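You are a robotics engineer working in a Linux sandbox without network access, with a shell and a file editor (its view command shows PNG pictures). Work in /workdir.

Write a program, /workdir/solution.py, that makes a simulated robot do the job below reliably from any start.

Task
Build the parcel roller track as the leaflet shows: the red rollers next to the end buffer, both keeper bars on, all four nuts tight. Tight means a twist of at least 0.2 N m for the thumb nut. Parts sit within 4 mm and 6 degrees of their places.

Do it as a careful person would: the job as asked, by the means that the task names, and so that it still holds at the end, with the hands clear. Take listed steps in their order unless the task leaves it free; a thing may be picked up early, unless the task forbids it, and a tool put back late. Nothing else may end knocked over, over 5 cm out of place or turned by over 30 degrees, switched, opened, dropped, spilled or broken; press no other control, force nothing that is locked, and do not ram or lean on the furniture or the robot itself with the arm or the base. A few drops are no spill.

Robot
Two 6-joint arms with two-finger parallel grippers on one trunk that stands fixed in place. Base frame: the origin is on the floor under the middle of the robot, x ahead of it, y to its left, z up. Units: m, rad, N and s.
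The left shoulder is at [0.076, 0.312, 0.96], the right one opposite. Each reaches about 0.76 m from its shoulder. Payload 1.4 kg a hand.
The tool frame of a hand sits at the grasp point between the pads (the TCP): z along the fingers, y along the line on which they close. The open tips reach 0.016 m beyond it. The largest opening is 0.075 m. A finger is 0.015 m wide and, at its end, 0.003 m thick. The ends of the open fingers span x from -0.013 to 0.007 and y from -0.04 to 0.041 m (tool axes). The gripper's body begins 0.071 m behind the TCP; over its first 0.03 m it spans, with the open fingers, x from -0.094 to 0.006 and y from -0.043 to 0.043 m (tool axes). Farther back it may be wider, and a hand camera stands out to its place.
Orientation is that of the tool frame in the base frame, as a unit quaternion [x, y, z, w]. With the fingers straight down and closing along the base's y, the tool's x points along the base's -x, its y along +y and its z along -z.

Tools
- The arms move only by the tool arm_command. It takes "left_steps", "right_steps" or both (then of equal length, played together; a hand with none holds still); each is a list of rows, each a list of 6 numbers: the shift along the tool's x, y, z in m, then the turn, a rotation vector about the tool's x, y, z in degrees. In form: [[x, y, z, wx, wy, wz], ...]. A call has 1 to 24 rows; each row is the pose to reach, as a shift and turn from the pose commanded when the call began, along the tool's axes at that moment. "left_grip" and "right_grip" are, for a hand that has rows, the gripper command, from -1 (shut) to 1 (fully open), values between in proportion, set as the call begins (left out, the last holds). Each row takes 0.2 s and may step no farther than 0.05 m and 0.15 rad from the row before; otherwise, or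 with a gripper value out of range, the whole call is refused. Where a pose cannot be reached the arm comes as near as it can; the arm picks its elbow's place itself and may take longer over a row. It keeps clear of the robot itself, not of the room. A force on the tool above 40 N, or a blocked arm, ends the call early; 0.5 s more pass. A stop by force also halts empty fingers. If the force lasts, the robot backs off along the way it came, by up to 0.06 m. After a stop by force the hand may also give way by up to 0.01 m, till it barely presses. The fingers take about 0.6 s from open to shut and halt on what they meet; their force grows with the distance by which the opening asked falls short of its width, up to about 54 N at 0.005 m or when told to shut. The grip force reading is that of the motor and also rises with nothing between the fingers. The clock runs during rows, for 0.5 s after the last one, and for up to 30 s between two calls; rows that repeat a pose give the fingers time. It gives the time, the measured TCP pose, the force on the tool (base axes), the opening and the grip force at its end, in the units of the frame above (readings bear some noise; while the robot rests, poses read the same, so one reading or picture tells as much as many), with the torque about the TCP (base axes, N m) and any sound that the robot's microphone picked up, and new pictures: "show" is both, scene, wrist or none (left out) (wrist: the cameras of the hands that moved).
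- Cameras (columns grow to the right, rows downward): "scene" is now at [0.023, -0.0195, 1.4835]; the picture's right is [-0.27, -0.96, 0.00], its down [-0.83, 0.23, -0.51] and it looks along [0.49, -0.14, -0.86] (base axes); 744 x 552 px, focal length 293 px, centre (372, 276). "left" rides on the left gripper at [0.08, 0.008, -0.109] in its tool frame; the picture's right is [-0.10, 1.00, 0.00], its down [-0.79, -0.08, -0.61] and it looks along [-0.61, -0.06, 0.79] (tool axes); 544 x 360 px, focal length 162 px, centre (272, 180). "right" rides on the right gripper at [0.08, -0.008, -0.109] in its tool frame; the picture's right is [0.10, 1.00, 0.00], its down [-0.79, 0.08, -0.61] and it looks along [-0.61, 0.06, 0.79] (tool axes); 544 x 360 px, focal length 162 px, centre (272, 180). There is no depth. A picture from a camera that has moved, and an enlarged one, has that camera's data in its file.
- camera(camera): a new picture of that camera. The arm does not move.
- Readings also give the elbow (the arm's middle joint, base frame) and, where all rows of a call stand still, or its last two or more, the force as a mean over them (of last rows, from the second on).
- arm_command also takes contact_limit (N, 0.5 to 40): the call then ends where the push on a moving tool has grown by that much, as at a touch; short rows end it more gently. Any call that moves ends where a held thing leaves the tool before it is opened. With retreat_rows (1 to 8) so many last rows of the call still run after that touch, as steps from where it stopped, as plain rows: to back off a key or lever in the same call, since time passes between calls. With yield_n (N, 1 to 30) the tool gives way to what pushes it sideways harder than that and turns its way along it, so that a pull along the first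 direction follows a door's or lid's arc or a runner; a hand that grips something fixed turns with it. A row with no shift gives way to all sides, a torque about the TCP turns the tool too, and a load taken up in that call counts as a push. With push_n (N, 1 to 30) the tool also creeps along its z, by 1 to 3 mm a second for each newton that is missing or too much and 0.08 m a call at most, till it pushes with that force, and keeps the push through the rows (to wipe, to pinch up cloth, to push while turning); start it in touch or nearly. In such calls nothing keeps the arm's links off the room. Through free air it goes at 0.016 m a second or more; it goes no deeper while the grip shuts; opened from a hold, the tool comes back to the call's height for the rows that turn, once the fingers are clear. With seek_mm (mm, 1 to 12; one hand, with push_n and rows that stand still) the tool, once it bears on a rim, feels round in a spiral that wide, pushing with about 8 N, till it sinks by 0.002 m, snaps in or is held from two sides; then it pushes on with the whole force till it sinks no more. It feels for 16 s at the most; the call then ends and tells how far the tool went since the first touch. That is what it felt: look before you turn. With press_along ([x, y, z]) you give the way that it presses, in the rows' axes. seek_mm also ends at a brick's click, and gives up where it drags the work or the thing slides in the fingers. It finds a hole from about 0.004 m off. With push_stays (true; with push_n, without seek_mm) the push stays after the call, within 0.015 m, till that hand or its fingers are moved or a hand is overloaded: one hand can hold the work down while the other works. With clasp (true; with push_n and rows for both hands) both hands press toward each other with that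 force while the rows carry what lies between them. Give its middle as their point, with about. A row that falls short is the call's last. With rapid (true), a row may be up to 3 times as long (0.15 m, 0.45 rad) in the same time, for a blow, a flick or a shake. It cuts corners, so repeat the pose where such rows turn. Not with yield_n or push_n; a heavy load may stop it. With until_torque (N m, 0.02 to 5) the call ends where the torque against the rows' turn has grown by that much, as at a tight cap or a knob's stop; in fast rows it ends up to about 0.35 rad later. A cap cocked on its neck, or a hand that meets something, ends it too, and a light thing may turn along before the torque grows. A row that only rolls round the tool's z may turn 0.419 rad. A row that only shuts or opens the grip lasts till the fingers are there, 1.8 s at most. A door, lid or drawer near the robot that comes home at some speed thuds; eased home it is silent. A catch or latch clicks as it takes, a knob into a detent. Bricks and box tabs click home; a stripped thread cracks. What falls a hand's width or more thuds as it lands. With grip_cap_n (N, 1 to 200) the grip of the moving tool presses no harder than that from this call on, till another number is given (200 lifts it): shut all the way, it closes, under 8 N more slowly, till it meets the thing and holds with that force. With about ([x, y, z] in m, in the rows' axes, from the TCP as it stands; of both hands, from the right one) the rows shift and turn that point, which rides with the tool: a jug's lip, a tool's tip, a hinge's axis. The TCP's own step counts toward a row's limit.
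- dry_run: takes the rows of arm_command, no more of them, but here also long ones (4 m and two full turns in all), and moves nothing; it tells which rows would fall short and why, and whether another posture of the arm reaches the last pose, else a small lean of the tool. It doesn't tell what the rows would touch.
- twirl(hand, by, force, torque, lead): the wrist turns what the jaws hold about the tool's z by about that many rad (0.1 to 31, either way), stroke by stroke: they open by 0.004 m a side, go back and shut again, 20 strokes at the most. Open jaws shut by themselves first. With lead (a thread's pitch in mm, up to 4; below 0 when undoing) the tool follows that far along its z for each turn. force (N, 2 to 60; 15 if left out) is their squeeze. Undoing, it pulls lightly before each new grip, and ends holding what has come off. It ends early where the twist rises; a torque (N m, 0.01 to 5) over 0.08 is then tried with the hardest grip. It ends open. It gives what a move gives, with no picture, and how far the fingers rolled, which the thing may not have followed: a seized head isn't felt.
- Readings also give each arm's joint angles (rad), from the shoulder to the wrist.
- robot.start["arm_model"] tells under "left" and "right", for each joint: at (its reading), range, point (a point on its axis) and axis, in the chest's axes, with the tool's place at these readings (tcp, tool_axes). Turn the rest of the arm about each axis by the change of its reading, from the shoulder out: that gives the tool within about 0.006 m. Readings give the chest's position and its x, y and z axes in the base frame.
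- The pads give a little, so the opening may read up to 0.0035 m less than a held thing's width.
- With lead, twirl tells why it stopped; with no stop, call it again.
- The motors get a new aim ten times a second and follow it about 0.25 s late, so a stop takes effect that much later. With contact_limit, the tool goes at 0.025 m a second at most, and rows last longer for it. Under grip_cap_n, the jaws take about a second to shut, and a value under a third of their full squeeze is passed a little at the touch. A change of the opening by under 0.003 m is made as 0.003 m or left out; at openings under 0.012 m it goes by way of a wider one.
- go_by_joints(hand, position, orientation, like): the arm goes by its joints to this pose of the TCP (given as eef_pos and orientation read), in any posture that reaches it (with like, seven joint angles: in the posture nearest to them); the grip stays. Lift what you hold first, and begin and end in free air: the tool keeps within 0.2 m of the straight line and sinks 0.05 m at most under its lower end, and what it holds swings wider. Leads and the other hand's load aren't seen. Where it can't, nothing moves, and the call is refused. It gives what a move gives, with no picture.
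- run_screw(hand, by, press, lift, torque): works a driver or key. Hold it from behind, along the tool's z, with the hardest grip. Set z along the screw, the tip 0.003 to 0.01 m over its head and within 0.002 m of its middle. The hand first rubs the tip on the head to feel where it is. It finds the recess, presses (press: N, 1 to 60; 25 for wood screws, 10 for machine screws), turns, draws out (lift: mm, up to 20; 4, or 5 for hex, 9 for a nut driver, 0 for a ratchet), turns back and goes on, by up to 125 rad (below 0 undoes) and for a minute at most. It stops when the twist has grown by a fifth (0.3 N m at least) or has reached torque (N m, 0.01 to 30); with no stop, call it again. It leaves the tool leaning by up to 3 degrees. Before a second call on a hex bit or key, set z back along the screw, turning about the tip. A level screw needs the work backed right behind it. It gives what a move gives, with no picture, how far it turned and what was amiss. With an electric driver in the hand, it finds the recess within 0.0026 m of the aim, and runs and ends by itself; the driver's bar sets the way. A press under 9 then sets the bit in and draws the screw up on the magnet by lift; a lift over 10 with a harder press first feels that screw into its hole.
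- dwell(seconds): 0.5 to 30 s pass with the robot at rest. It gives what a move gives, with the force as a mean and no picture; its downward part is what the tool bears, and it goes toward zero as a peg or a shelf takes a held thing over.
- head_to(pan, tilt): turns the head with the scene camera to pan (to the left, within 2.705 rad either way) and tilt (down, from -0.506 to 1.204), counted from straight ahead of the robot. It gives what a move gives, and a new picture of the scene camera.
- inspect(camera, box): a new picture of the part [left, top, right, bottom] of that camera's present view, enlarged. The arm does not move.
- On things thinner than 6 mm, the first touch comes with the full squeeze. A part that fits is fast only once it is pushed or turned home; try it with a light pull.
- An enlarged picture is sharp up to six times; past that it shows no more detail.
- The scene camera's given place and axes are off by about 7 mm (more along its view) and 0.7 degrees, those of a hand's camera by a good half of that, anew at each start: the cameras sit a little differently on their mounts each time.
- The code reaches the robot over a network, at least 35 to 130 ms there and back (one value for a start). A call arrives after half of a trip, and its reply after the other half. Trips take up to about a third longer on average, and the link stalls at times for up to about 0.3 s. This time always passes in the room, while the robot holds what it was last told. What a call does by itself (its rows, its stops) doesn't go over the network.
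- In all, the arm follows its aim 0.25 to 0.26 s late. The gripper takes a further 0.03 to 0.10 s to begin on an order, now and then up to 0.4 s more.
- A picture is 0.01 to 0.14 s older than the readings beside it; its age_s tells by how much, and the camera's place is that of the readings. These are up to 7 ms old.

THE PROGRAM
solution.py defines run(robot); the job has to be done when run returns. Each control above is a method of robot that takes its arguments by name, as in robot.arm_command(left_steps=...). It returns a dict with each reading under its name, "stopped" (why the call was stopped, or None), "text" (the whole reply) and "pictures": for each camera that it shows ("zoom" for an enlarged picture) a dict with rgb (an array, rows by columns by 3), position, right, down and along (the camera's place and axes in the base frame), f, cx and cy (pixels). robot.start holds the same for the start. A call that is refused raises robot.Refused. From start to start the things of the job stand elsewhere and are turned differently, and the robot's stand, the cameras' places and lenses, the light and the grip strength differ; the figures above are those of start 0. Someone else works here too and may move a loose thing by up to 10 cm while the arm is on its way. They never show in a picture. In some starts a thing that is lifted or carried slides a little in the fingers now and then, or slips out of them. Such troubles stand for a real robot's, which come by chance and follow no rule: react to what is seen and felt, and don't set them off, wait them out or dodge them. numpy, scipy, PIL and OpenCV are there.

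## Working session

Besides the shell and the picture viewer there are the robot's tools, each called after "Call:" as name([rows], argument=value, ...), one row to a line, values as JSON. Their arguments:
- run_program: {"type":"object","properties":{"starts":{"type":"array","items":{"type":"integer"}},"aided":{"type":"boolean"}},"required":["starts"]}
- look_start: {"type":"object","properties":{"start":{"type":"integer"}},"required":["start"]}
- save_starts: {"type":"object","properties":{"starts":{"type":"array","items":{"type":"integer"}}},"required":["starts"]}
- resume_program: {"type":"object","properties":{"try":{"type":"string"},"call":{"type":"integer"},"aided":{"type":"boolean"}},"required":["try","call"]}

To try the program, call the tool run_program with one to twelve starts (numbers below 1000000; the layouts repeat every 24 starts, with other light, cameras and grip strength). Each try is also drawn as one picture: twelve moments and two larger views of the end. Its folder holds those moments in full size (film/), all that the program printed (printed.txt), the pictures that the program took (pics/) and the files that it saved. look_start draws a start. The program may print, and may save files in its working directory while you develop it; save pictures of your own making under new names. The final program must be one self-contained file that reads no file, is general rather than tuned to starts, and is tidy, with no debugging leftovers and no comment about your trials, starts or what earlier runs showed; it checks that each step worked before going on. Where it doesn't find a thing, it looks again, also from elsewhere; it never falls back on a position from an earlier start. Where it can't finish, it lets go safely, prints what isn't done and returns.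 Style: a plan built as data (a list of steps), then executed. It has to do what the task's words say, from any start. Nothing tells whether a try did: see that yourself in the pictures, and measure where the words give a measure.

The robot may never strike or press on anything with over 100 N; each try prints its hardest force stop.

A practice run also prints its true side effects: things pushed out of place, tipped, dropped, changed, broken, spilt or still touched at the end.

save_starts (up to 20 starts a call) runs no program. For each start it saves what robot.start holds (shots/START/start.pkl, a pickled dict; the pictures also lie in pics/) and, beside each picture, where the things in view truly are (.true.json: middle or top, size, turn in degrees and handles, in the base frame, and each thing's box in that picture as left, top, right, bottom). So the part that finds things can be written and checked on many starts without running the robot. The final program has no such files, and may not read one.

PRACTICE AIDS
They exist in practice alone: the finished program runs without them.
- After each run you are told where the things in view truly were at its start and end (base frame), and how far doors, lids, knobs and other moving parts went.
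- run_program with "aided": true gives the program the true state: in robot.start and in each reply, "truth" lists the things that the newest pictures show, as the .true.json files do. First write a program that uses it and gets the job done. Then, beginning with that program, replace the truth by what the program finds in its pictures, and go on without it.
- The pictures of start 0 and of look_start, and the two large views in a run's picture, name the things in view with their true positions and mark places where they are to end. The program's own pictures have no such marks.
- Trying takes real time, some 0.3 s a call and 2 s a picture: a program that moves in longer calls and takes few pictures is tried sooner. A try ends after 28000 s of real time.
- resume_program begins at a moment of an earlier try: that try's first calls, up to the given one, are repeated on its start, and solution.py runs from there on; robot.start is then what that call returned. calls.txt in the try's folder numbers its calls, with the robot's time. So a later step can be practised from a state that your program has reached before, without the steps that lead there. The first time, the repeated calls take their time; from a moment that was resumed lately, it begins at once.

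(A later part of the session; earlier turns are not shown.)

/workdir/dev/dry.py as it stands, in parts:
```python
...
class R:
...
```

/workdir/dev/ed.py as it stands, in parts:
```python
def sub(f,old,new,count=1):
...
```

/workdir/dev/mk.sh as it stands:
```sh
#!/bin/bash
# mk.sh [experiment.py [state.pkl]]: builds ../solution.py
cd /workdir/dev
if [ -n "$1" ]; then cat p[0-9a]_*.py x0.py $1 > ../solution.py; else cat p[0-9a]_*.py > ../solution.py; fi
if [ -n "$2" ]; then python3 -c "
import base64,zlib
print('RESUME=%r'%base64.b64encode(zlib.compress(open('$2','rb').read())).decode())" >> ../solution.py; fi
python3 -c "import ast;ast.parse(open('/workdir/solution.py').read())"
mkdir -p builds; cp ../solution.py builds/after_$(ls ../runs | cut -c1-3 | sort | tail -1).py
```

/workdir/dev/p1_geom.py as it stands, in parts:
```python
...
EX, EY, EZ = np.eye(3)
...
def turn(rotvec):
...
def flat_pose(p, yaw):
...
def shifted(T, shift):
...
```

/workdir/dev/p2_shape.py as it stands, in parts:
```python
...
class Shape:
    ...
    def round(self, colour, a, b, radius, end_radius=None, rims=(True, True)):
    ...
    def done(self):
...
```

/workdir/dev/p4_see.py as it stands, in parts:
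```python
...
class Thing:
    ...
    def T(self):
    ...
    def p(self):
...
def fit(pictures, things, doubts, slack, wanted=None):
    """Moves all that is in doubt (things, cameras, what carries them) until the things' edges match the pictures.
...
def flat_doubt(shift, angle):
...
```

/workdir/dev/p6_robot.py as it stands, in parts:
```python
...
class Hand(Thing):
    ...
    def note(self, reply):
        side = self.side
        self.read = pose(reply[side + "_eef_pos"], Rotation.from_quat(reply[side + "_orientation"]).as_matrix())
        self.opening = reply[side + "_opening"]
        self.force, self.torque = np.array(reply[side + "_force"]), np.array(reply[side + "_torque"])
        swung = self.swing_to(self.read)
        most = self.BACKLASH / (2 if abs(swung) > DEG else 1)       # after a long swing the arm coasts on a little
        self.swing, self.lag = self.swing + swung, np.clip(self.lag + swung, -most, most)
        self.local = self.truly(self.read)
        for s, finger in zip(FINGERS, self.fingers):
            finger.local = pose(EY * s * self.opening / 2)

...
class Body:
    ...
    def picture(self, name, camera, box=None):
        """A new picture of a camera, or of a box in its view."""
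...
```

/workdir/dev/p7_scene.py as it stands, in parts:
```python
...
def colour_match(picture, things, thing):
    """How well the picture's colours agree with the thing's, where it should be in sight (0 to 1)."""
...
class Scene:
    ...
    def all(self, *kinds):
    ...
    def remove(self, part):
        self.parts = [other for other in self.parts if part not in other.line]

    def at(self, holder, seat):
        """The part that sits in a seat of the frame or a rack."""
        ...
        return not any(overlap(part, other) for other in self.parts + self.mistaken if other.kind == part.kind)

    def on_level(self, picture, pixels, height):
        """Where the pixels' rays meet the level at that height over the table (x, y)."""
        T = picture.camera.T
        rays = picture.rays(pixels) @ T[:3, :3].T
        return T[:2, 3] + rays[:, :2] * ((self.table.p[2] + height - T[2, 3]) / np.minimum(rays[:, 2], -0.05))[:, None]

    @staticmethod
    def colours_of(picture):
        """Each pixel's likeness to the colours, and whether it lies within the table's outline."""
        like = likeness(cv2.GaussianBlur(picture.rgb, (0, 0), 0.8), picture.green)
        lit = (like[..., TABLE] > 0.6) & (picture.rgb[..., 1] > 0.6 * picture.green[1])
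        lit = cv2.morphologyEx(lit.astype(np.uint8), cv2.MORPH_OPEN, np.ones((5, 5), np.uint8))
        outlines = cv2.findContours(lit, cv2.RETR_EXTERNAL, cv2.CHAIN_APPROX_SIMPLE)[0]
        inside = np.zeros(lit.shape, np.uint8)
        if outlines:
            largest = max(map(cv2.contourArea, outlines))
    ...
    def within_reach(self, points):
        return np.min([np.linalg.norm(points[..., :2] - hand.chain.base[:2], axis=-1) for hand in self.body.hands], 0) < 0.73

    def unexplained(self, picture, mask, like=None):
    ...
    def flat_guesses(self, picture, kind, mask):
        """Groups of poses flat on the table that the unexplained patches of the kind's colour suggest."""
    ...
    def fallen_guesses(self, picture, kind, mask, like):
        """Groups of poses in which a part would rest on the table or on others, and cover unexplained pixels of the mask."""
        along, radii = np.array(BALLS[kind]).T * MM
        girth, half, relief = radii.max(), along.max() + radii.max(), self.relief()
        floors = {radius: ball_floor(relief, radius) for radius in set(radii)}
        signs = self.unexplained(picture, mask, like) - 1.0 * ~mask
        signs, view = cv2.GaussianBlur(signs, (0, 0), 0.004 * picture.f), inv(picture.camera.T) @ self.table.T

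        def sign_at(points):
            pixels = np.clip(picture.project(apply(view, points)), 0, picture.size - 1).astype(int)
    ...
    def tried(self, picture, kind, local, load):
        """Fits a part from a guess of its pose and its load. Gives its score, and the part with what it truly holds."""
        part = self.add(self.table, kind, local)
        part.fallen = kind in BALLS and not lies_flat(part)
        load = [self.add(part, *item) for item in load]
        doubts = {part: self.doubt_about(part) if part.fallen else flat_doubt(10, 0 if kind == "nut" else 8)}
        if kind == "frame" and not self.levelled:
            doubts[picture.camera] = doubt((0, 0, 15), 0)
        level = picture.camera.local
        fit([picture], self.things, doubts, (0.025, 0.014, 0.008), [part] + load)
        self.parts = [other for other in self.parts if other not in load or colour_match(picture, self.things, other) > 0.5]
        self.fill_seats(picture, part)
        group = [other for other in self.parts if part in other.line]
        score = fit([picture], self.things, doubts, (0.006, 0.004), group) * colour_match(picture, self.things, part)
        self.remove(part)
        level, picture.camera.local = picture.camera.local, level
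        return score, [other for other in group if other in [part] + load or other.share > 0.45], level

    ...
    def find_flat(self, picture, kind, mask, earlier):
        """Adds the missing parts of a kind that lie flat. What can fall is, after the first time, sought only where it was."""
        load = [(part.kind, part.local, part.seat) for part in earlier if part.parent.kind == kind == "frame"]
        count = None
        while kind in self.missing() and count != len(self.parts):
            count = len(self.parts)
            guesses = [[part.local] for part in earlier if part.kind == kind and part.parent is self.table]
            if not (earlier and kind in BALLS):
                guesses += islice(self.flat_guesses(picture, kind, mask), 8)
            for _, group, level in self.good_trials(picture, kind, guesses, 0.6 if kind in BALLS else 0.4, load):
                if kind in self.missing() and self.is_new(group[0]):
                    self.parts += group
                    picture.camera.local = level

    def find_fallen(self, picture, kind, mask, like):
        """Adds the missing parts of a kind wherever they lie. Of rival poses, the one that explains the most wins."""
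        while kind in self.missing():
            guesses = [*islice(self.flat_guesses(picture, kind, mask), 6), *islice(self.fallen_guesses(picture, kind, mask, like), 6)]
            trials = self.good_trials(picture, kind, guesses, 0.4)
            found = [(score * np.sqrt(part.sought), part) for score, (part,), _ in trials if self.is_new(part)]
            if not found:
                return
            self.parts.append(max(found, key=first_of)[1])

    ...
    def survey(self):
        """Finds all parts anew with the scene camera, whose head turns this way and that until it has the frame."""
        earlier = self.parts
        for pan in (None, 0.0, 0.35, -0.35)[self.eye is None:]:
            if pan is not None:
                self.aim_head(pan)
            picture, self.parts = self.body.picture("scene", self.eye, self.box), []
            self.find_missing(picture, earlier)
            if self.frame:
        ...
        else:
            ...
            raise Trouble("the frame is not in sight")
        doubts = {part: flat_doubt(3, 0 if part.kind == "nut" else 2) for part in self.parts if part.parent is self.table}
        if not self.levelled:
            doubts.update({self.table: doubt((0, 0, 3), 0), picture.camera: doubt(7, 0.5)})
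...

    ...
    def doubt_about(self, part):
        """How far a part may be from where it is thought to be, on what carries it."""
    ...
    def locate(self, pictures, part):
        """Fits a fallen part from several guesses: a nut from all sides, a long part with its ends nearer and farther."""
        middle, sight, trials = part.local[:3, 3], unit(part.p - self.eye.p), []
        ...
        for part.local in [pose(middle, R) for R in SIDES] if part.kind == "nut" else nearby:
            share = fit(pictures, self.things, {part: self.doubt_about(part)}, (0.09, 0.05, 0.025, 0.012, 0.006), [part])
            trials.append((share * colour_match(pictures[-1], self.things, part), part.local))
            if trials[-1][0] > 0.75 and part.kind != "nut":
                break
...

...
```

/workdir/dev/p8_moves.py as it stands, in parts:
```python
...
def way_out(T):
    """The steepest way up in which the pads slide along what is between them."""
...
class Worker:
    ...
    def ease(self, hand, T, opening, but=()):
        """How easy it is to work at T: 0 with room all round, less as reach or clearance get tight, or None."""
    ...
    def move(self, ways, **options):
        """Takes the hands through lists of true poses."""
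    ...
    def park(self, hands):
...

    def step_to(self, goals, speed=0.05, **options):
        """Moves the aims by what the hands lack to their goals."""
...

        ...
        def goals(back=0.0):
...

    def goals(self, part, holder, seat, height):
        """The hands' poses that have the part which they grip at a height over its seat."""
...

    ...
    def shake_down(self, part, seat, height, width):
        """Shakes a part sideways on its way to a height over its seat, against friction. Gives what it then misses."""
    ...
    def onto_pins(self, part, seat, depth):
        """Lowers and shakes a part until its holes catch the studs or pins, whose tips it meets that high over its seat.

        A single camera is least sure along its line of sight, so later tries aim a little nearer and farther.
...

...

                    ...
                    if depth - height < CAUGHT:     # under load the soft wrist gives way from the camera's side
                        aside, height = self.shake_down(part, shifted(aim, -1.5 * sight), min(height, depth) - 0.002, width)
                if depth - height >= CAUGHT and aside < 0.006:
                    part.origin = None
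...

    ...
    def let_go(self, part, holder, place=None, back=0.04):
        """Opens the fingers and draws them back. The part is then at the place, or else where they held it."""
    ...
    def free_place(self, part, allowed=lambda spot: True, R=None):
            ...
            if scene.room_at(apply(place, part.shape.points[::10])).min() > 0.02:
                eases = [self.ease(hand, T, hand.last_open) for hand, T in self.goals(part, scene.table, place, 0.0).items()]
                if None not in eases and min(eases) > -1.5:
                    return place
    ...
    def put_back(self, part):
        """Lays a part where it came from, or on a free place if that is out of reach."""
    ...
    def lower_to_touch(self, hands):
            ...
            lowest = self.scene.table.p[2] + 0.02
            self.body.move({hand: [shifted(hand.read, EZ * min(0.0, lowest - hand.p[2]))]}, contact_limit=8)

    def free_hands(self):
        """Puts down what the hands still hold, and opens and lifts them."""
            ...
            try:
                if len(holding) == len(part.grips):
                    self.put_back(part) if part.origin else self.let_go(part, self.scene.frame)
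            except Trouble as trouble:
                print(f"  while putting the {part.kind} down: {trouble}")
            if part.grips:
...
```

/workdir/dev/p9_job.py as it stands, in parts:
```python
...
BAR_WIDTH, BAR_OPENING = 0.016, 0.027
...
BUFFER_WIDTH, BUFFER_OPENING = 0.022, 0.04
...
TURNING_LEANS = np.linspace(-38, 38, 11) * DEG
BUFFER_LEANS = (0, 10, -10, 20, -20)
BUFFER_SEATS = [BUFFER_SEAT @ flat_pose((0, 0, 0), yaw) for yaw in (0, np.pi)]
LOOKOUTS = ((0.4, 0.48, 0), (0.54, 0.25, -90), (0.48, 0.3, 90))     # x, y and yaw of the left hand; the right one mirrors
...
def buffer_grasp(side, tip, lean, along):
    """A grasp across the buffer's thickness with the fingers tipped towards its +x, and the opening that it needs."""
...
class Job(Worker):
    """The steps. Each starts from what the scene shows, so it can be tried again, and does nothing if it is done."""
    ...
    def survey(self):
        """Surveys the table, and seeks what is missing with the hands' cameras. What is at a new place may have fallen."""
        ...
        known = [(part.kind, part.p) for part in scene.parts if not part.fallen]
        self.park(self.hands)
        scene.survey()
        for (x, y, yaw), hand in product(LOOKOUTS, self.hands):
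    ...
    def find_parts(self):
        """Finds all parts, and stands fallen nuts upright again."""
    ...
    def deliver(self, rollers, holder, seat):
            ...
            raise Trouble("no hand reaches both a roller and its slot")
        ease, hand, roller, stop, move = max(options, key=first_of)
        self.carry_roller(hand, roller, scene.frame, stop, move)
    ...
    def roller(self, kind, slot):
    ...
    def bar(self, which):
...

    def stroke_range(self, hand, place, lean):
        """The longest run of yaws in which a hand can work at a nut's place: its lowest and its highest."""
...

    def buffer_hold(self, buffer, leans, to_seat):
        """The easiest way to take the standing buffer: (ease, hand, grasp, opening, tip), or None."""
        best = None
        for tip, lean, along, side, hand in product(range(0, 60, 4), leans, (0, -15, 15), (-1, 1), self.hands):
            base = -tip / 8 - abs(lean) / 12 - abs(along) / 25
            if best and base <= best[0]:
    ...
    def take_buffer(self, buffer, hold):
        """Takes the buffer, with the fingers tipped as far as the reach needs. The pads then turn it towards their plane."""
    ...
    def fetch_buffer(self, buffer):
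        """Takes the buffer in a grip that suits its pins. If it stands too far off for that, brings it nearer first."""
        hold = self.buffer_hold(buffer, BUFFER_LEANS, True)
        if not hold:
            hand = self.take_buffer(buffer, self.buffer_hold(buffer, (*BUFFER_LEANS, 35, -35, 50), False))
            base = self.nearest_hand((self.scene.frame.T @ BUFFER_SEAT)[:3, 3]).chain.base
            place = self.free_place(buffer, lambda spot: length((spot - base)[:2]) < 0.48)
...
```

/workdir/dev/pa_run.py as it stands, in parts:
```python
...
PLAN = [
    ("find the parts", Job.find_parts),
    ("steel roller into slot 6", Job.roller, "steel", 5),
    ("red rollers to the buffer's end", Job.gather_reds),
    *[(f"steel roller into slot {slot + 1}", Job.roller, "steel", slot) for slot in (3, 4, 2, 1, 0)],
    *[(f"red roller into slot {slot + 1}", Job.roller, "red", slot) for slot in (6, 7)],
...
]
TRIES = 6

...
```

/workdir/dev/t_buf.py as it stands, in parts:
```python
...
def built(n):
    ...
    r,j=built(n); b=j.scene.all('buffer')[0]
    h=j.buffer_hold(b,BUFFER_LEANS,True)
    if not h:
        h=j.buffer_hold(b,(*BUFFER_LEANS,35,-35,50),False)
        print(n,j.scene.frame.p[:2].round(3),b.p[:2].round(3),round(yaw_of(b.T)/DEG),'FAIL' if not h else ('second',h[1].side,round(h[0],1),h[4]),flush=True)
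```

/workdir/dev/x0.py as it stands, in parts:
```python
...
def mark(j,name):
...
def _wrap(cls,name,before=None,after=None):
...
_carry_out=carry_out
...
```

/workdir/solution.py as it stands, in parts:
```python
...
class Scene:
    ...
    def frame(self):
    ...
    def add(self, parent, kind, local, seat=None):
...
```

```bash
cd /workdir/dev && export OMP_NUM_THREADS=1 OPENBLAS_NUM_THREADS=1; cat > t_tmp.py <<'E'
import sys; sys.argv=['x','[]']
exec(open('t_buf.py').read())
for n in (33,209,396):
    r,j=built(n); b=j.scene.all('buffer')[0]; out=[]
    for tip,lean,along,side,hand in product(range(0,68,4),range(-60,61,5),(0,-15,15,-30,30,-40,40),(-1,1),j.hands):
        tip*=int(np.sign(b.T[:3,0]@(b.p-hand.chain.base)))
        G,op=buffer_grasp(side,tip,lean,along); T=b.T@G
        e=j.ease(hand,T,op,[b])
        if e is None or any(j.ease(hand,shifted(T,k*way_out(T)),op,[b]) is None for k in (0.012,0.025,0.037,0.05)): continue
        out.append((float(round(e-abs(tip)/8-abs(lean)/12-abs(along)/25,1)),tip,lean,along,side,hand.side))
    out.sort(reverse=True); print(n,len(out),out[:14])
E
ERR=1 python3 t_tmp.py
```

```text
33 11 [(-12.9, 44, 50, 30, 1, 'right'), (-13.1, 40, 50, 30, 1, 'right'), (-13.3, 36, 50, 30, 1, 'right'), (-14.5, 48, 50, 40, 1, 'right'), (-14.5, 44, 50, 40, 1, 'right'), (-14.7, 64, 0, -30, 1, 'left'), (-14.7, 52, 50, 40, 1, 'right'), (-14.9, 60, 5, -30, 1, 'left'), (-15.0, 56, 50, 40, 1, 'right'), (-15.4, 60, 50, 40, 1, 'right'), (-16.1, 64, 50, 40, 1, 'right')]
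209 16 [(-8.8, 12, 50, 30, 1, 'right'), (-9.4, 8, 50, 30, 1, 'right'), (-9.6, 48, 15, -15, 1, 'right'), (-9.6, 44, 15, -30, 1, 'right'), (-9.8, 24, 45, 40, 1, 'right'), (-10.1, 12, 50, 40, 1, 'right'), (-10.3, 40, 10, -40, 1, 'right'), (-10.3, 24, 50, 40, 1, 'right'), (-10.4, 44, 10, -30, 1, 'right'), (-10.4, 20, 45, 40, 1, 'right'), (-10.5, 28, 50, 40, 1, 'right'), (-10.6, 28, 40, 40, 1, 'right'), (-10.8, 20, 50, 40, 1, 'right'), (-11.5, 16, 50, 40, 1, 'right')]
396 49 [(-6.1, 8, 40, -40, 1, 'right'), (-6.4, 12, 40, -40, 1, 'right'), (-6.5, 16, 35, -40, 1, 'right'), (-7.0, 20, 35, -40, 1, 'right'), (-7.0, 12, 35, -40, 1, 'right'), (-7.0, 4, 40, -40, 1, 'right'), (-7.2, 28, 25, -40, 1, 'right'), (-7.3, 12, 40, -30, 1, 'right'), (-7.4, 16, 40, -40, 1, 'right'), (-7.5, 24, 35, -40, 1, 'right'), (-7.5, 20, 30, -40, 1, 'right'), (-7.6, 28, 30, -40, 1, 'right'), (-7.7, 32, 25, -40, 1, 'right'), (-7.7, 8, 40, -30, 1, 'right')]
```

```bash
cd /workdir/dev && export OMP_NUM_THREADS=1 OPENBLAS_NUM_THREADS=1; cat ed.py; cat > e_tmp.py <<'E'
from ed import sub
sub('p9_job.py','''    def buffer_hold(self, buffer, leans, to_seat):
        """The easiest way to take the standing buffer: (ease, hand, grasp, opening, tip), or None."""
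        best = None
        for tip, lean, along, side, hand in product(range(0, 60, 4), leans, (0, -15, 15), (-1, 1), self.hands):
''','''    def buffer_hold(self, buffer, to_seat):
        """The easiest way to take the standing buffer: (ease, hand, grasp, opening, tip), or None."""
        best, grips = None, BUFFER_GRIPS if to_seat else AWKWARD_BUFFER_GRIPS
        for tip, (lean, along), side, hand in product(range(0, 60, 4), grips, (-1, 1), self.hands):
''')
sub('p9_job.py','''BUFFER_LEANS = (0, 10, -10, 20, -20)
''','''BUFFER_GRIPS = list(product((0, 10, -10, 20, -20), (0, -15, 15)))       # the hand's lean, and mm along the buffer
AWKWARD_BUFFER_GRIPS = list(product((0, 10, -10, 20, -20, 30, -30, 40, -40, 50), (0, -15, 15, -30, 30)))
''')
sub('p9_job.py','''        hold = self.buffer_hold(buffer, BUFFER_LEANS, True)
        if not hold:
            hand = self.take_buffer(buffer, self.buffer_hold(buffer, (*BUFFER_LEANS, 35, -35, 50), False))
''','''        hold = self.buffer_hold(buffer, to_seat=True)
        if not hold:
            hand = self.take_buffer(buffer, self.buffer_hold(buffer, to_seat=False))
''')
sub('p9_job.py','''            hold = self.buffer_hold(buffer, BUFFER_LEANS, True)
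''','''            hold = self.buffer_hold(buffer, to_seat=True)
''')
E
python3 e_tmp.py; sed -i 's/buffer_hold(b,BUFFER_LEANS,True)/buffer_hold(b,True)/; s/buffer_hold(b,(\*BUFFER_LEANS,35,-35,50),False)/buffer_hold(b,False)/' t_buf.py
time ERR=1 python3 t_buf.py "[33,102,109,158,165,168,195,197,202,209,215,266,309,339,344,391,395,396]" ; cat x0.py | head -80; cat e0.py; cat e17.py
```

```text
def sub(f,old,new,count=1):
    f='/workdir/dev/'+f; s=open(f).read(); assert old in s,(f,old); open(f,'w').write(s.replace(old,new) if count==0 else s.replace(old,new,count))
33 [ 0.475 -0.   ] [ 0.701 -0.06 ] -43 ('second', 'right', np.float64(-12.9), np.float64(44.0))
102 [ 0.491 -0.019] [ 0.7   -0.138] -34 ('second', 'right', -5.8, np.float64(8.0))
109 [ 0.488 -0.035] [ 0.711 -0.055] -33 ('second', 'right', np.float64(-8.9), np.float64(28.0))
158 [ 0.474 -0.069] [ 0.747 -0.132] -37 ('second', 'right', -9.5, np.float64(40.0))
165 [ 0.48 -0.03] [ 0.703 -0.166] -41 ('second', 'right', -5.8, np.float64(8.0))
168 [ 0.474 -0.02 ] [ 0.701 -0.052] -41 ('second', 'right', np.float64(-11.1), np.float64(28.0))
195 [ 0.486 -0.028] [ 0.692 -0.129] -29 ('second', 'right', -6.3, np.float64(24.0))
197 [ 0.479 -0.024] [ 0.738 -0.086] -33 ('second', 'right', -9.5, np.float64(40.0))
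202 [ 0.481 -0.021] [ 0.708 -0.118] -34 ('second', 'right', -6.9, np.float64(12.0))
209 [ 0.476 -0.049] [ 0.679 -0.117] -36 ('second', 'right', np.float64(-8.8), np.float64(12.0))
215 [0.485 0.019] [0.717 0.005] -44 ('second', 'left', np.float64(-9.2), np.float64(48.0))
266 [0.477 0.001] [ 0.681 -0.087] -40 ('second', 'left', np.float64(-10.0), np.float64(52.0))
309 [0.485 0.017] [ 0.654 -0.004] -5 ('second', 'right', np.float64(-7.9), np.float64(24.0))
339 [0.49  0.004] [ 0.674 -0.087] -22 ('second', 'right', np.float64(-6.1), np.float64(12.0))
344 [0.475 0.014] [ 0.691 -0.004] -27 ('second', 'left', -6.5, np.float64(52.0))
391 [ 0.481 -0.079] [ 0.727 -0.122] -44 ('second', 'right', np.float64(-7.6), np.float64(12.0))
395 [ 0.487 -0.004] [ 0.683 -0.042] -18 ('second', 'left', np.float64(-7.3), np.float64(48.0))
396 [ 0.484 -0.025] [ 0.688 -0.13 ] -39 ('second', 'right', np.float64(-7.3), np.float64(12.0))


# ---- development aids
import pickle as _pk, base64 as _b64, zlib as _z, time as _time, traceback as _tb
np.set_printoptions(precision=4,suppress=True,linewidth=170)
RESUME=None
U=np.r_[[1000]*3,[180/np.pi]*3]
def fmt(g): return ' '.join('%5.1f'%v for v in g*U[:len(g)])
def light(r):
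    r=dict(r); r['pictures']={k:{a:b for a,b in v.items() if a!='rgb'} for k,v in r.get('pictures',{}).items()}; return r
class Logged:
    def __init__(s,robot):
        s._r=robot; s.start=robot.start; s.Refused=robot.Refused; s.log=[]; s.state=None; s.base=0; s.t=0
        if RESUME:
            s.state=_pk.loads(_z.decompress(_b64.b64decode(RESUME))); s.now=robot.start; s.start=s.state['start']; s.base=s.state['call']
    def __getattr__(s,name):
        def f(**k):
            r=getattr(s._r,name)(**k); s.log.append(dict(name=name,args=k,reply=light(r))); s.t=r.get('time',s.t)
            if r.get('stopped'): T_('STOP',r['stopped'][:150])
            if r.get('sound') or 'thud' in r.get('text',''): T_('SOUND',r.get('sound'))
            return r
        return f
    def save(s): _pk.dump(dict(start=s._r.start,log=s.log),open('log.pkl','wb'))
_ROBOT=[None]; _TRACE=[None]
def T_(*a):
    r=_ROBOT[0]
    if _TRACE[0] is None: _TRACE[0]=open('trace.txt','w')
    print('%4d %6.1f'%(r.base+len(r.log),r.t),*a,file=_TRACE[0],flush=True)
def plain(o): return {k:v for k,v in vars(o).items() if isinstance(v,(np.ndarray,int,float,bool,str,set,np.number,np.bool_))}
def state_of(j):
    r=j.body.robot; s=j.scene; nodes=[s.table]+j.hands+s.parts
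    return dict(seats=1,start=light(r.start),call=r.base+len(r.log),reply=light(j.body.reply),greens=j.body.greens,hands=[(plain(h),h.camera.local,[f.local for f in h.fingers]) for h in j.hands],
        scene=plain(s),job=plain(j),table=s.table.local,eye=s.eye and s.eye.local,
        parts=[(p.kind,nodes.index(p.parent),p.local,{j.hands.index(h):G for h,G in p.grips.items()},p.origin and p.origin[0] in nodes and (nodes.index(p.origin[0]),p.origin[1]),plain(p)) for p in s.parts])
def mark(j,name):
    st=state_of(j); _pk.dump(st,open(f"state_{st['call']}.pkl",'wb')); T_('MARK',name)
def make(robot):
    _ROBOT[0]=robot; j=Job(robot); st=robot.state
    if st:
        s=j.scene; j.body.greens=st['greens']; j.body.reply=st['reply']; vars(s).update(st['scene']); vars(j).update(st['job']); s.table.local=st['table']; s.eye=None if st['eye'] is None else Thing('camera',st['eye'])
        for h,(v,c,fs) in zip(j.hands,st['hands']):
            vars(h).update(v); h.camera.local=c
            for f,l in zip(h.fingers,fs): f.local=l
        s.parts=[Thing(p[0],np.eye(4)) for p in st['parts']]; nodes=[s.table]+j.hands+s.parts
        for t,(k,i,l,g,*more) in zip(s.parts,st['parts']):
            if more: vars(t).update(more[1]); t.origin=(nodes[more[0][0]],more[0][1]) if more[0] else None
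            t.parent,t.local,t.grips=nodes[i],l,{j.hands[h]:G for h,G in g.items()}
            if 'seats' not in st and t.parent.kind in('frame','rack'):
                q=min(RACK_SEATS if t.parent.kind=='rack' else {'bar':BAR_SEATS,'nut':NUT_SEATS,'buffer':[BUFFER_SEAT]}.get(k,ROLLER_SEATS),key=lambda q:length((q-l)[:3,3]))
                if length((q-l)[:2,3])<0.007: t.seat=q@flat_pose((0,0,0),np.pi*(l[0,0]<0))
    return j
def _wrap(cls,name,before=None,after=None):
    old=getattr(cls,name)
    def new(s,*a,**k):
        b=before(s,*a,**k) if before else None
        r=old(s,*a,**k)
        if after: after(s,r,b,*a,**k)
        return r
    setattr(cls,name,new)
def _where(p): return '%s(%s %.0f%s)'%(p.kind,' '.join('%.3f'%v for v in p.p),yaw_of(p.T)/DEG,' FALLEN %.0f'%(np.arccos(np.clip(p.T[2,2],-1,1))/DEG) if p.fallen else '')
_wrap(Scene,'look',lambda s,hands,*a,**k:({h:h.T for h in hands},{p:p.local for p in s.parts}),
      lambda s,r,b,hands,*a,**k:T_('  look',' '.join(h.side[0]+'['+fmt(gap(b[0][h],h.T))+']' for h in hands),
            ' '.join('%s %d/%d%s'%(p.kind,p.seen,p.sought,'['+fmt(gap(b[1][p],p.local))+']' if length(gap(b[1][p],p.local)[:3])>0.0015 or p.grips else '') for p in s.parts
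                     if p in b[1] and (p.grips or p.kind in('frame','rack','bar') or min(length(p.p-h.p) for h in hands)<0.06) and p.local is not b[1][p])))
_wrap(Scene,'survey',None,lambda s,r,b,*a,**k:T_('survey missing',s.missing(),' '.join(_where(p) for p in s.parts if p.parent is s.table),'| load',' '.join(p.kind[:3] for p in s.parts if p.parent is s.frame)))
_wrap(Worker,'take',lambda s,part,grasps,*a,**k:T_('take',_where(part),' '.join('%s tilt %.0f'%(h.side,np.arccos(-(part.T@G)[2,2])/DEG) for h,G in grasps.items())),
      lambda s,r,b,part,grasps,*a,**k:T_('  taken',' '.join('['+fmt(gap(G,part.grips[h]))+'] %.4f'%h.opening for h,G in grasps.items())))
_wrap(Worker,'misses',None,lambda s,r,b,part,seat:T_('  miss',' | '.join(fmt(h.p-T[:3,3])+' F '+str(h.force) for h,T in s.goals(part,s.scene.frame,seat,0.0).items())))
_wrap(Worker,'let_go',lambda s,part,holder,place=None,*a,**k:T_('  let go',part.kind,'' if place is None else ' '.join('['+fmt(gap(T,h.T))+'] F '+str(h.force) for h,T in s.goals(part,holder,place,0.0).items())))
_wrap(Job,'twist',None,lambda s,r,b,hand,nut,torque:T_('  twist',r,hand.torque[2],'asked %.2f'%torque,'h %.1f'%((nut.local[2,3]-NUT_SEATS[0][2,3])/MM)))
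_wrap(Job,'examine',None,lambda s,r,b,part:T_('  examined',_where(part),part.parent.kind))
_wrap(Job,'pull_needed',None,lambda s,r,b:T_('  pull needed %.3f'%r))
_carry_out=carry_out
def carry_out(job,name,step,*a):
    mark(job,name); return _carry_out(job,name,step,*a)
_init=Trouble.__init__
def _tr(s,*a): _init(s,*a); T_('TROUBLE',*a)
Trouble.__init__=_tr
_wrap(Worker,'free_hands',lambda s:mark(s,'free hands'))
FIRST=LAST=None; RECOVER=False

FIRST=LAST='steel roller into slot 5'; RECOVER=True
real	0m33.997s
user	0m33.835s
sys	0m0.156s
```

```bash
cd /workdir/runs && for d in */; do if [ -f $d/trace.txt ]; then n=$(grep -c -i "set_down.*buffer" $d/trace.txt); [ "$n" != 0 ] && echo $d $n; fi; done; ls | tail -15; ls $(ls | tail -1); tail -30 $(ls | tail -1)/trace.txt | cut -c1-200
```

```text
044_start106
045_start105
046_start105
047_start120
047_start121
047_start122
047_start123
047_start124
047_start125
047_start126
047_start127
047_start128
047_start129
047_start130
047_start96
calls.txt
film
film.png
log.pkl
pics
printed.txt
solution.py
state_0.pkl
state_113.pkl
state_127.pkl
state_140.pkl
state_158.pkl
state_172.pkl
state_189.pkl
state_213.pkl
state_234.pkl
state_24.pkl
state_266.pkl
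state_3.pkl
state_361.pkl
state_452.pkl
state_587.pkl
state_62.pkl
state_676.pkl
state_701.pkl
state_79.pkl
state_95.pkl
trace.txt
 601 1063.0   miss   2.4  -0.1   5.5 F [-2.2 -0.4  1.1]
 601 1063.0   let go nut 
 604 1065.1   look r[  0.3  -0.3  -0.5  -0.3   0.1  -0.1] frame 117/165 rack 243/278 bar 0/0 bar 211/223 nut 56/58
 609 1073.0   look r[ -2.1   1.7  -0.0   0.3  -0.2   0.2] frame 139/153 rack 98/130 bar 104/107 bar 80/88 nut 55/56
 611 1078.9   look r[ -0.2  -1.2  -0.7  -0.6   0.1  -0.1] frame 181/199 rack 29/29 bar 75/82 bar 41/44 nut 57/57
 625 1123.8   look r[  0.4   0.4   0.5  -0.0  -0.3  -0.0] frame 188/203 rack 36/36 bar 72/77 bar 43/44 nut 56/56
 642 1188.4   look r[ -1.0  -1.7  -0.9   0.0   0.2  -0.2] frame 186/203 rack 39/39 bar 69/78 bar 38/39 nut 57/57
 660 1249.7   look r[  0.2   0.9   0.1  -0.1  -0.0   0.0] frame 182/209 rack 21/21 bar 76/80 bar 41/42 nut 57/57
 663 1256.5 STOP stopped in row 13 (right hand): the torque grew by the amount asked; the commanded pose is now the measured one
 667 1260.5   look r[  0.1   0.4   0.6  -0.0  -0.0   0.1] frame 236/267 rack 57/57 bar 72/75 bar 132/159 nut 184/206
 674 1267.3   twist True 0.58 asked 0.46 h 0.2
 676 1269.3 MARK end buffer
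 676 1269.3 take buffer(0.677 -0.297 0.765 -171) right tilt 28
 678 1272.1   look r[  1.2   0.2   1.1   0.3   0.2   0.1] frame 154/174 rack 168/169 bar 72/75 bar 22/23
 682 1277.4   taken [  1.3   2.4   2.4   0.6   0.6  -0.2] 0.0205
 685 1278.7   look r[ -0.2   0.1  -2.8  -0.2   0.2  -0.1] frame 165/188 rack 186/186 bar 72/75 bar 23/26 buffer 174/179[ -1.0  -0.7  -5.5  -0.7  -0.9  -0.6]
 688 1284.6   look r[  2.9   0.0   1.4   0.6  -0.5   0.0] frame 32/42 rack 125/141 bar 37/41 bar 158/169 buffer 92/96[  1.0  -0.5  -0.8  -0.1   0.4   0.4]
 689 1285.9   miss   0.8  -0.5  36.3 F [ 3.2 -0.5 -0.6]
 691 1285.9   look r[ -0.4   0.2  -0.6  -0.0   0.2  -0.0] frame 40/55 rack 188/217 bar 46/49 bar 186/200 buffer 158/166[ -0.5   0.3   0.4   0.5  -0.0  -0.3]
 692 1287.8   miss  -1.5   0.3  29.9 F [ 2.4  0.3 -1.3]
 693 1288.6   miss   1.6   0.2  27.5 F [-3.7  0.1 -1.1]
 694 1294.0   miss   2.3   0.4  23.1 F [ 2.8 -0.9 -1.4]
 695 1299.4   miss   1.4  -0.1  19.6 F [ 1.2  0.3 -2. ]
 695 1299.4   miss  -0.6  -0.3  19.6 F [ 1.2  0.3 -2. ]
 696 1304.8   miss  -0.5  -0.3   8.8 F [ 1.  -0.4 -1.4]
 697 1310.2   miss  -0.6  -0.0  -3.1 F [-2.9  0.8  0.4]
 697 1310.2   let go buffer [ -0.6  -0.0  -3.1  -0.1   0.4  -0.1] F [-2.9  0.8  0.4]
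 701 1312.5   look r[  0.6  -0.1   0.2   0.2  -0.2   0.1] frame 25/100 rack 130/158 bar 51/127 bar 150/163 buffer 277/293
 701 1312.5 MARK check the track
 703 1316.5 survey missing [] frame(0.485 -0.112 0.740 -90) rack(0.557 0.261 0.740 -100) rack(0.619 -0.467 0.740 104) | load ste ste red ste ste ste red ste bar bar buf nut nut nut nut
```

```bash
cd /workdir/runs && for d in */; do if [ -f $d/trace.txt ]; then n=$(grep -c "take buffer" $d/trace.txt); [ "$n" -gt 1 ] && echo $d $n; fi; done; cd ../dev; tail -n +81 x0.py; cat e18.py; awk 'length>120 {print FILENAME": "FNR": "length}' p[0-9a]_*.py; python3 -m pyflakes --version
```

```text
023_start1/ 5
023_start5/ 3
def run(robot):
    global PLAN
    robot=Logged(robot)
    try:
        j=make(robot)
        if FIRST: PLAN=PLAN[[e[0] for e in PLAN].index(FIRST):]
        if LAST: PLAN=PLAN[:[e[0] for e in PLAN].index(LAST)+1]
        if RECOVER: PLAN=[('recover',lambda j:(j.free_hands(),j.find_parts()))]+PLAN
        work(j)
    finally:
        robot.save()
SEED=1; DROPS={'roller':(3,12),'bar':(1,3),'nut':(1,3)}; LAST='thumb nut 3 on and tight'
p7_scene.py: 139: 125
p7_scene.py: 185: 125
p7_scene.py: 249: 124
p7_scene.py: 263: 127
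p7_scene.py: 279: 134
p7_scene.py: 328: 122
p7_scene.py: 409: 122
p7_scene.py: 414: 121
p8_moves.py: 174: 121
p8_moves.py: 194: 124
p8_moves.py: 238: 122
p8_moves.py: 246: 125
p9_job.py: 18: 122
p9_job.py: 66: 123
p9_job.py: 122: 126
p9_job.py: 124: 124
p9_job.py: 172: 124
p9_job.py: 248: 123
p9_job.py: 509: 128
p9_job.py: 516: 125
python3.13: No module named pyflakes
```

```bash
cd /workdir/dev && export OMP_NUM_THREADS=1 OPENBLAS_NUM_THREADS=1; cat > e_tmp.py <<'E'
from ed import sub
f='p7_scene.py'
sub(f,'''        return np.min([np.linalg.norm(points[..., :2] - hand.chain.base[:2], axis=-1) for hand in self.body.hands], 0) < 0.73
''','''        spans = [np.linalg.norm(points[..., :2] - hand.chain.base[:2], axis=-1) for hand in self.body.hands]
        return np.min(spans, 0) < 0.73
''')
sub(f,'''"""Groups of poses in which a part would rest on the table or on others, and cover unexplained pixels of the mask."""''',
 '''"""Groups of poses in which a part would rest on the table or on others, and cover unexplained pixels."""''')
sub(f,'''        self.parts = [other for other in self.parts if other not in load or colour_match(picture, self.things, other) > 0.5]
''','''        self.parts = [other for other in self.parts
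                      if other not in load or colour_match(picture, self.things, other) > 0.5]
''')
sub(f,'''"""Adds the missing parts of a kind that lie flat. What can fall is, after the first time, sought only where it was."""''',
 '''"""Adds the missing parts of a kind that lie flat. Once known, what can fall is sought only where it was."""''')
sub(f,'''            guesses = [*islice(self.flat_guesses(picture, kind, mask), 6), *islice(self.fallen_guesses(picture, kind, mask, like), 6)]
''','''            guesses = [*islice(self.flat_guesses(picture, kind, mask), 6),
                       *islice(self.fallen_guesses(picture, kind, mask, like), 6)]
''')
sub(f,'''        doubts = {part: flat_doubt(3, 0 if part.kind == "nut" else 2) for part in self.parts if part.parent is self.table}
''','''        doubts = {part: flat_doubt(3, 2 * (part.kind != "nut")) for part in self.parts if part.parent is self.table}
''')
sub(f,'''"""Fits a fallen part from several guesses: a nut from all sides, a long part with its ends nearer and farther."""''',
 '''"""Fits a fallen part from several guesses: a nut any way up, a long part with its ends nearer or farther."""''')
sub(f,'''            share = fit(pictures, self.things, {part: self.doubt_about(part)}, (0.09, 0.05, 0.025, 0.012, 0.006), [part])
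''','''            share = fit(pictures, self.things, {part: self.doubt_about(part)},
                        (0.09, 0.05, 0.025, 0.012, 0.006), [part])
''')
f='p8_moves.py'
sub(f,'''"""Lowers and shakes a part until its holes catch the studs or pins, whose tips it meets that high over its seat.
''','''"""Lowers and shakes a part until its holes catch the studs or pins, which it meets that high over its seat.
''')
sub(f,'''                        aside, height = self.shake_down(part, shifted(aim, -1.5 * sight), min(height, depth) - 0.002, width)
''','''                        level = min(height, depth) - 0.002
                        aside, height = self.shake_down(part, shifted(aim, -1.5 * sight), level, width)
''')
sub(f,'''                eases = [self.ease(hand, T, hand.last_open) for hand, T in self.goals(part, scene.table, place, 0.0).items()]
''','''                goals = self.goals(part, scene.table, place, 0.0)
                eases = [self.ease(hand, T, hand.last_open) for hand, T in goals.items()]
''')
sub(f,'''            self.body.move({hand: [shifted(hand.read, EZ * min(0.0, lowest - hand.p[2]))]}, contact_limit=8)''','''            self.body.move({hand: [shifted(hand.read, EZ * min(0.0, lowest - hand.p[2]))]}, contact_limit=8)''')
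E
python3 e_tmp.py; awk 'length>120 {print FILENAME": "FNR": "$0}' p[0-9a]_*.py
```

```text
p8_moves.py: 239:         """The nearest free place on the table where the hands can stand the part that they hold: flat, or tilted as R."""
p9_job.py: 18: LOOKOUTS = ((0.4, 0.48, 0), (0.54, 0.25, -90), (0.48, 0.3, 90))     # x, y and yaw of the left hand; the right one mirrors
p9_job.py: 66:         """Surveys the table, and seeks what is missing with the hands' cameras. What is at a new place may have fallen."""
p9_job.py: 122:         target = target @ flat_pose((0, 0, 0), np.pi * (np.sign(target[:3, 1] @ (hand.chain.base - target[:3, 3])) != toward))
p9_job.py: 124:         for height, offset, lean in product((6, 11, 15) if roller.seat is None else (6,), (0, 15, 30), (20, 10, 0, 30, 37)):
p9_job.py: 172:             shift = max((turn(EZ * k * np.pi / 4) @ EX * far for k in range(8) for far in (0.008, 0.016, 0.024)), key=merit)
p9_job.py: 248:                 eases = [self.ease(hand, bar.T @ roll @ G, opening, [bar]), self.ease(hand, place @ G, BAR_OPENING, [bar])]
p9_job.py: 509:                 ends = [self.ease(hand, self.scene.frame.T @ seat @ upright, BUFFER_OPENING, [buffer]) for seat in BUFFER_SEATS]
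p9_job.py: 516:         """Takes the buffer, with the fingers tipped as far as the reach needs. The pads then turn it towards their plane."""
```

```bash
cd /workdir/dev && export OMP_NUM_THREADS=1 OPENBLAS_NUM_THREADS=1; cat > e_tmp.py <<'E'
from ed import sub
f='p8_moves.py'
sub(f,'''"""The nearest free place on the table where the hands can stand the part that they hold: flat, or tilted as R."""''',
 '''"""The nearest free place on the table where the hands can stand what they hold: flat, or tilted as R."""''')
f='p9_job.py'
sub(f,'''# x, y and yaw of the left hand; the right one mirrors''','''# x, y and yaw; mirrored for the right hand''')
sub(f,'''"""Surveys the table, and seeks what is missing with the hands' cameras. What is at a new place may have fallen."""''',
 '''"""Surveys the table, and seeks what is missing with the hands' cameras. What has moved may have fallen."""''')
sub(f,'''        target = target @ flat_pose((0, 0, 0), np.pi * (np.sign(target[:3, 1] @ (hand.chain.base - target[:3, 3])) != toward))
        best = None
        for height, offset, lean in product((6, 11, 15) if roller.seat is None else (6,), (0, 15, 30), (20, 10, 0, 30, 37)):
''','''        if np.sign(target[:3, 1] @ (hand.chain.base - target[:3, 3])) != toward:
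            target = target @ flat_pose((0, 0, 0), np.pi)
        best, heights = None, (6, 11, 15) if roller.seat is None else (6,)
        for height, offset, lean in product(heights, (0, 15, 30), (20, 10, 0, 30, 37)):
''')
sub(f,'''            shift = max((turn(EZ * k * np.pi / 4) @ EX * far for k in range(8) for far in (0.008, 0.016, 0.024)), key=merit)
''','''            shifts = [turn(EZ * k * np.pi / 4) @ EX * far for k in range(8) for far in (0.008, 0.016, 0.024)]
            shift = max(shifts, key=merit)
''')
sub(f,'''                eases = [self.ease(hand, bar.T @ roll @ G, opening, [bar]), self.ease(hand, place @ G, BAR_OPENING, [bar])]
''','''                eases = [self.ease(hand, bar.T @ roll @ G, opening, [bar]),
                         self.ease(hand, place @ G, BAR_OPENING, [bar])]
''')
sub(f,'''                ends = [self.ease(hand, self.scene.frame.T @ seat @ upright, BUFFER_OPENING, [buffer]) for seat in BUFFER_SEATS]
''','''                ends = [self.ease(hand, self.scene.frame.T @ seat @ upright, BUFFER_OPENING, [buffer])
                        for seat in BUFFER_SEATS]
''')
sub(f,'''"""Takes the buffer, with the fingers tipped as far as the reach needs. The pads then turn it towards their plane."""''',
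 '''"""Takes the buffer, with the fingers tipped as far as the reach needs. The pads turn it to their plane."""''')
E
python3 e_tmp.py; awk 'length>120 {print FILENAME": "FNR": "$0}' p[0-9a]_*.py; head -5 p1_geom.py; ls p0* 2>/dev/null; cat dry.py; ./mk.sh; python3 - <<'E'
import ast,re
src=open('/workdir/solution.py').read(); t=ast.parse(src)
names=set()
for n in ast.walk(t):
    if isinstance(n,(ast.FunctionDef,ast.ClassDef)): names.add(n.name)
    elif isinstance(n,ast.Name) and isinstance(n.ctx,ast.Store): names.add(n.id)
    elif isinstance(n,ast.Attribute) and isinstance(n.ctx,ast.Store): names.add(n.attr)
    elif isinstance(n,ast.alias): names.add(n.asname or n.name)
    elif isinstance(n,ast.arg): names.add(n.arg)
loads={n.id for n in ast.walk(t) if isinstance(n,ast.Name) and isinstance(n.ctx,ast.Load)}|{n.attr for n in ast.walk(t) if isinstance(n,ast.Attribute) and isinstance(n.ctx,ast.Load)}
print('unused',names-loads)
for fn in ast.walk(t):
    if isinstance(fn,ast.FunctionDef):
        st={n.id for n in ast.walk(fn) if isinstance(n,ast.Name) and isinstance(n.ctx,ast.Store)}|{a.arg for a in ast.walk(fn) if isinstance(a,ast.arg)}
        ld={n.id for n in ast.walk(fn) if isinstance(n,ast.Name) and isinstance(n.ctx,ast.Load)}
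        if st-ld-{'_'}: print(fn.name,st-ld-{'_'})
E
```

```text
from itertools import islice, product

import cv2
import numpy as np
from scipy.linalg import eigvalsh
import os,pickle
G={}; exec(open('/workdir/solution.py').read(),G)
class R:
    start=pickle.load(open('/workdir/runs/007_start0/log.pkl','rb'))['start']
    class Refused(Exception): pass
    def __getattr__(s,n): raise SystemExit('first call '+n)
os.chdir('/tmp'); G['run'](R())
unused {'force', '_'}
goals {'self'}
deliver {'ease'}
stroke_range {'self'}
```

```bash
cd /workdir/dev && export OMP_NUM_THREADS=1 OPENBLAS_NUM_THREADS=1; cat > e_tmp.py <<'E'
from ed import sub
sub('p1_geom.py','''from itertools import islice, product
''','''"""Builds the parcel roller track: rollers, keeper bars, thumb nuts and end buffer, in the leaflet's order.

The parts are found by fitting their shapes to the edges in the scene camera's picture. Before and after each grasp
the same fit, on the hands' pictures, tells where the hands and what they hold truly are. PLAN, at the end of the
file, lists the steps. Each step checks its result, and after trouble is tried again from a new survey of the table.
"""
from itertools import islice, product
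''')
sub('p6_robot.py','''        self.opening = reply[side + "_opening"]
        self.force, self.torque = np.array(reply[side + "_force"]), np.array(reply[side + "_torque"])
''','''        self.opening, self.torque = reply[side + "_opening"], np.array(reply[side + "_torque"])
''')
sub('x0.py','''def _where(p):''','''_wrap(Hand,'note',lambda s,reply:setattr(s,'force',np.array(reply[s.side+'_force'])))
def _where(p):''')
sub('p9_job.py','''        ease, hand, roller, stop, move = max(options, key=first_of)''','''        _, hand, roller, stop, move = max(options, key=first_of)''')
sub('p9_job.py','''    def stroke_range(self, hand, place, lean):''','''    @staticmethod
    def stroke_range(hand, place, lean):''')
sub('p8_moves.py','''    def goals(self, part, holder, seat, height):''','''    @staticmethod
    def goals(part, holder, seat, height):''')
sub('p8_moves.py','''            try:
                if len(holding) == len(part.grips):
                    self.put_back(part) if part.origin else self.let_go(part, self.scene.frame)
''','''            try:
                if len(holding) == len(part.grips) and part.origin:
                    self.put_back(part)
                elif len(holding) == len(part.grips):
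                    self.let_go(part, self.scene.frame)
''')
s=open('pa_run.py').read()
s=s[:s.index('TRIES = 6')]+'''GIVING_UP = [("let go", Job.free_hands), ("take the hands clear", Job.stand_clear)]
TRIES = 6


def carry_out(job, name, step, *arguments, tries=TRIES):
    """Tries a step, after any trouble again with free hands and a new survey. Tells whether it is done."""
    for attempt in range(tries):
        try:
            if attempt:
                job.free_hands()
                job.find_parts()
            step(job, *arguments)
            return True
        except Exception as trouble:        # also a refused call, or a picture that a fit cannot work with
            print(f"{name}: {trouble}")
    return False


def work(job):
    for number, entry in enumerate(PLAN):
        if not carry_out(job, *entry):
            for last in GIVING_UP:
                carry_out(job, *last, tries=1)
            print("Not done:", "; ".join(name for name, *_ in PLAN[number:]))
            return
    print("The track is built.")


def run(robot):
    work(Job(robot))
'''
open('pa_run.py','w').write(s)
sub('p8_moves.py','''    def step_to(self, goals''','''    def stand_clear(self):
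        self.park(self.hands)

    def step_to(self, goals''')
sub('p9_job.py','''        self.park(self.hands)
        scene.survey()''','''        self.stand_clear()
        scene.survey()''')
sub('x0.py','''def carry_out(job,name,step,*a):
    mark(job,name); return _carry_out(job,name,step,*a)
''','''def carry_out(job,name,step,*a,**k):
    mark(job,name); return _carry_out(job,name,step,*a,**k)
_print=print
def print(*a,**k):
    import sys
    e=sys.exc_info()[1]
    if e is not None and not isinstance(e,Trouble) and 'file' not in k: _print(_tb.format_exc())
    _print(*a,**k)
''')
E
python3 e_tmp.py; awk 'length>120 {print FILENAME": "FNR": "$0}' p[0-9a]_*.py; ./mk.sh; python3 dry.py; ERR=1 MOVE=1 python3 sim.py "[3,11,33,209,396,168]"; for s in 122 129 130 126 123 121; do grep -h "MARK end buffer\|take buffer" ../runs/047_start$s/trace.txt | tr '\n' ' '; echo $s; done
```

```text
3 0.547 -0.108 rollers 10 shove(0.37,0.24) bar 0:-20,0:0 bar 0:0,0:0 pull 70 bar 0:-20,0:-20 bar 0:-35,0:-20 n l10/180 n r10/180 n l35/145 n r20/180 buffer -36:-20 | 11s 
11 0.590 -0.051 rollers 10 bar 0:-35,0:-35 n bar 8:-10,-8:0 pull 105 bar 0:-20,0:-20 bar 0:-35,0:-30 shove(0.38,-0.36) n l10/180 n r10/180 n l30/145 n r20/170 buffer -48:-0 | 12s 
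33 0.537 -0.000 rollers 10 shove(0.36,-0.27) n bar 0:0,0:-10 bar 0:-35,0:0 pull 60 bar 0:-20,0:-20 bar -0:-35,0:-35 n l10/180 n r10/180 n l30/155 n r30/150 buffer -40:-50 buffer 0:0 | 14s 
209 0.538 -0.049 rollers 10 bar 0:-10,0:0 bar 0:0,0:0 pull 60 bar 0:-20,0:-20 bar 0:-35,0:-25 shove(0.41,-0.30) n l10/180 n r10/180 n l35/150 n r20/160 buffer -44:-10 buffer 0:0 | 13s 
396 0.526 -0.025 rollers 10 shove(0.37,-0.28) bar 0:0,0:0 bar 0:0,0:0 pull 40 bar 0:-20,0:-20 bar 0:-35,0:-35 n l10/180 n r10/180 n l30/155 n r30/160 buffer -12:-40 buffer 0:0 | 12s 
168 0.521 -0.020 rollers 10 shove(0.44,0.34) n bar 0:0,0:0 pull 45 bar 0:-20,0:-20 bar 0:-35,0:-35 n l10/180 n r10/180 n l20/175 n r35/160 buffer -24:-50 buffer 0:0 | 12s 
 654 1187.1 MARK end buffer  654 1187.1 take buffer(0.677 -0.073 0.765 -170) right tilt 40 122
 703 1315.8 MARK end buffer  703 1315.8 take buffer(0.693 -0.297 0.765 177) right tilt 28 129
 643 1210.4 MARK end buffer  643 1210.4 take buffer(0.700 -0.172 0.765 -145) right tilt 32 130
 642 1187.7 MARK end buffer  642 1187.7 take buffer(0.710 -0.136 0.765 174) right tilt 40 126
 695 1264.9 MARK end buffer  695 1264.9 take buffer(0.685 -0.270 0.765 137) right tilt 37 123
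 663 1272.0 MARK end buffer  663 1272.0 take buffer(0.707 -0.195 0.764 158) right tilt 37 121first call arm_command
```

```bash
cd /workdir/dev && cat > e21.py <<'E'
FIRST='end buffer'
AWKWARD_BUFFER_GRIPS=[g for g in AWKWARD_BUFFER_GRIPS if abs(g[0])>=50 and abs(g[1])==30]
_bh=Job.buffer_hold; _n=[0]
def _hold(s,b,to_seat):
    _n[0]+=1
    return None if _n[0]==1 else _bh(s,b,to_seat)
Job.buffer_hold=_hold
E
./mk.sh e21.py ../runs/047_start123/state_695.pkl
```

```text
(no output)
```

Call:
resume_program(try="047_start123", call=695)

```text
start 123: the program ran to its end; ended at 1321 s after 43 calls; force stops 0; side effects: none; picture: runs/048_start123/film.png
truly, at the start (base frame, m): steel roller middle [0.555, 0.28, 0.765], turned -86.0 degrees; steel roller middle [0.558, 0.235, 0.765], turned -86.0 degrees; steel roller middle [0.564, 0.145, 0.765], turned -86.0 degrees; steel roller middle [0.541, -0.417, 0.765], turned -84.0 degrees; steel roller middle [0.551, -0.506, 0.765], turned -84.0 degrees; steel roller middle [0.556, -0.551, 0.765], turned -84.0 degrees; brake roller middle [0.561, 0.19, 0.765], turned -86.0 degrees; brake roller middle [0.546, -0.461, 0.765], turned -84.0 degrees; keeper bar middle [0.355, -0.109, 0.748], turned -92.0 degrees; keeper bar middle [0.411, -0.085, 0.748], turned -87.0 degrees; end buffer middle [0.684, -0.266, 0.765], turned -42.0 degrees; thumb nut middle [0.353, 0.148, 0.749], turned -34.0 degrees; thumb nut middle [0.411, 0.238, 0.749], turned -30.0 degrees; thumb nut middle [0.383, -0.358, 0.749], turned -167.0 degrees; thumb nut middle [0.338, -0.452, 0.749], turned -140.0 degrees; roller rest middle [0.559, 0.212, 0.754], turned -86.0 degrees
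truly, at the end (base frame, m): steel roller middle [0.488, 0.058, 0.78], turned -90.0 degrees; steel roller middle [0.489, 0.013, 0.78], turned -90.0 degrees; steel roller middle [0.488, -0.032, 0.78], turned -90.0 degrees; steel roller middle [0.489, -0.167, 0.78], turned -90.0 degrees; steel roller middle [0.489, -0.122, 0.78], turned -90.0 degrees; steel roller middle [0.488, -0.077, 0.78], turned -90.0 degrees; brake roller middle [0.489, -0.256, 0.78], turned -90.0 degrees; brake roller middle [0.489, -0.211, 0.78], turned -90.0 degrees; keeper bar middle [0.563, -0.1, 0.793], turned -90.0 degrees; keeper bar middle [0.412, -0.1, 0.793], turned -90.0 degrees; end buffer middle [0.487, -0.315, 0.795], turned -90.0 degrees; thumb nut middle [0.412, 0.087, 0.81], turned -86.0 degrees; thumb nut middle [0.562, 0.088, 0.81], turned -78.0 degrees; thumb nut middle [0.563, -0.286, 0.81], turned 173.0 degrees; thumb nut middle [0.413, -0.287, 0.81], turned -173.0 degrees; roller rest middle [0.545, -0.482, 0.754], turned -83.0 degrees
The track is built.
```

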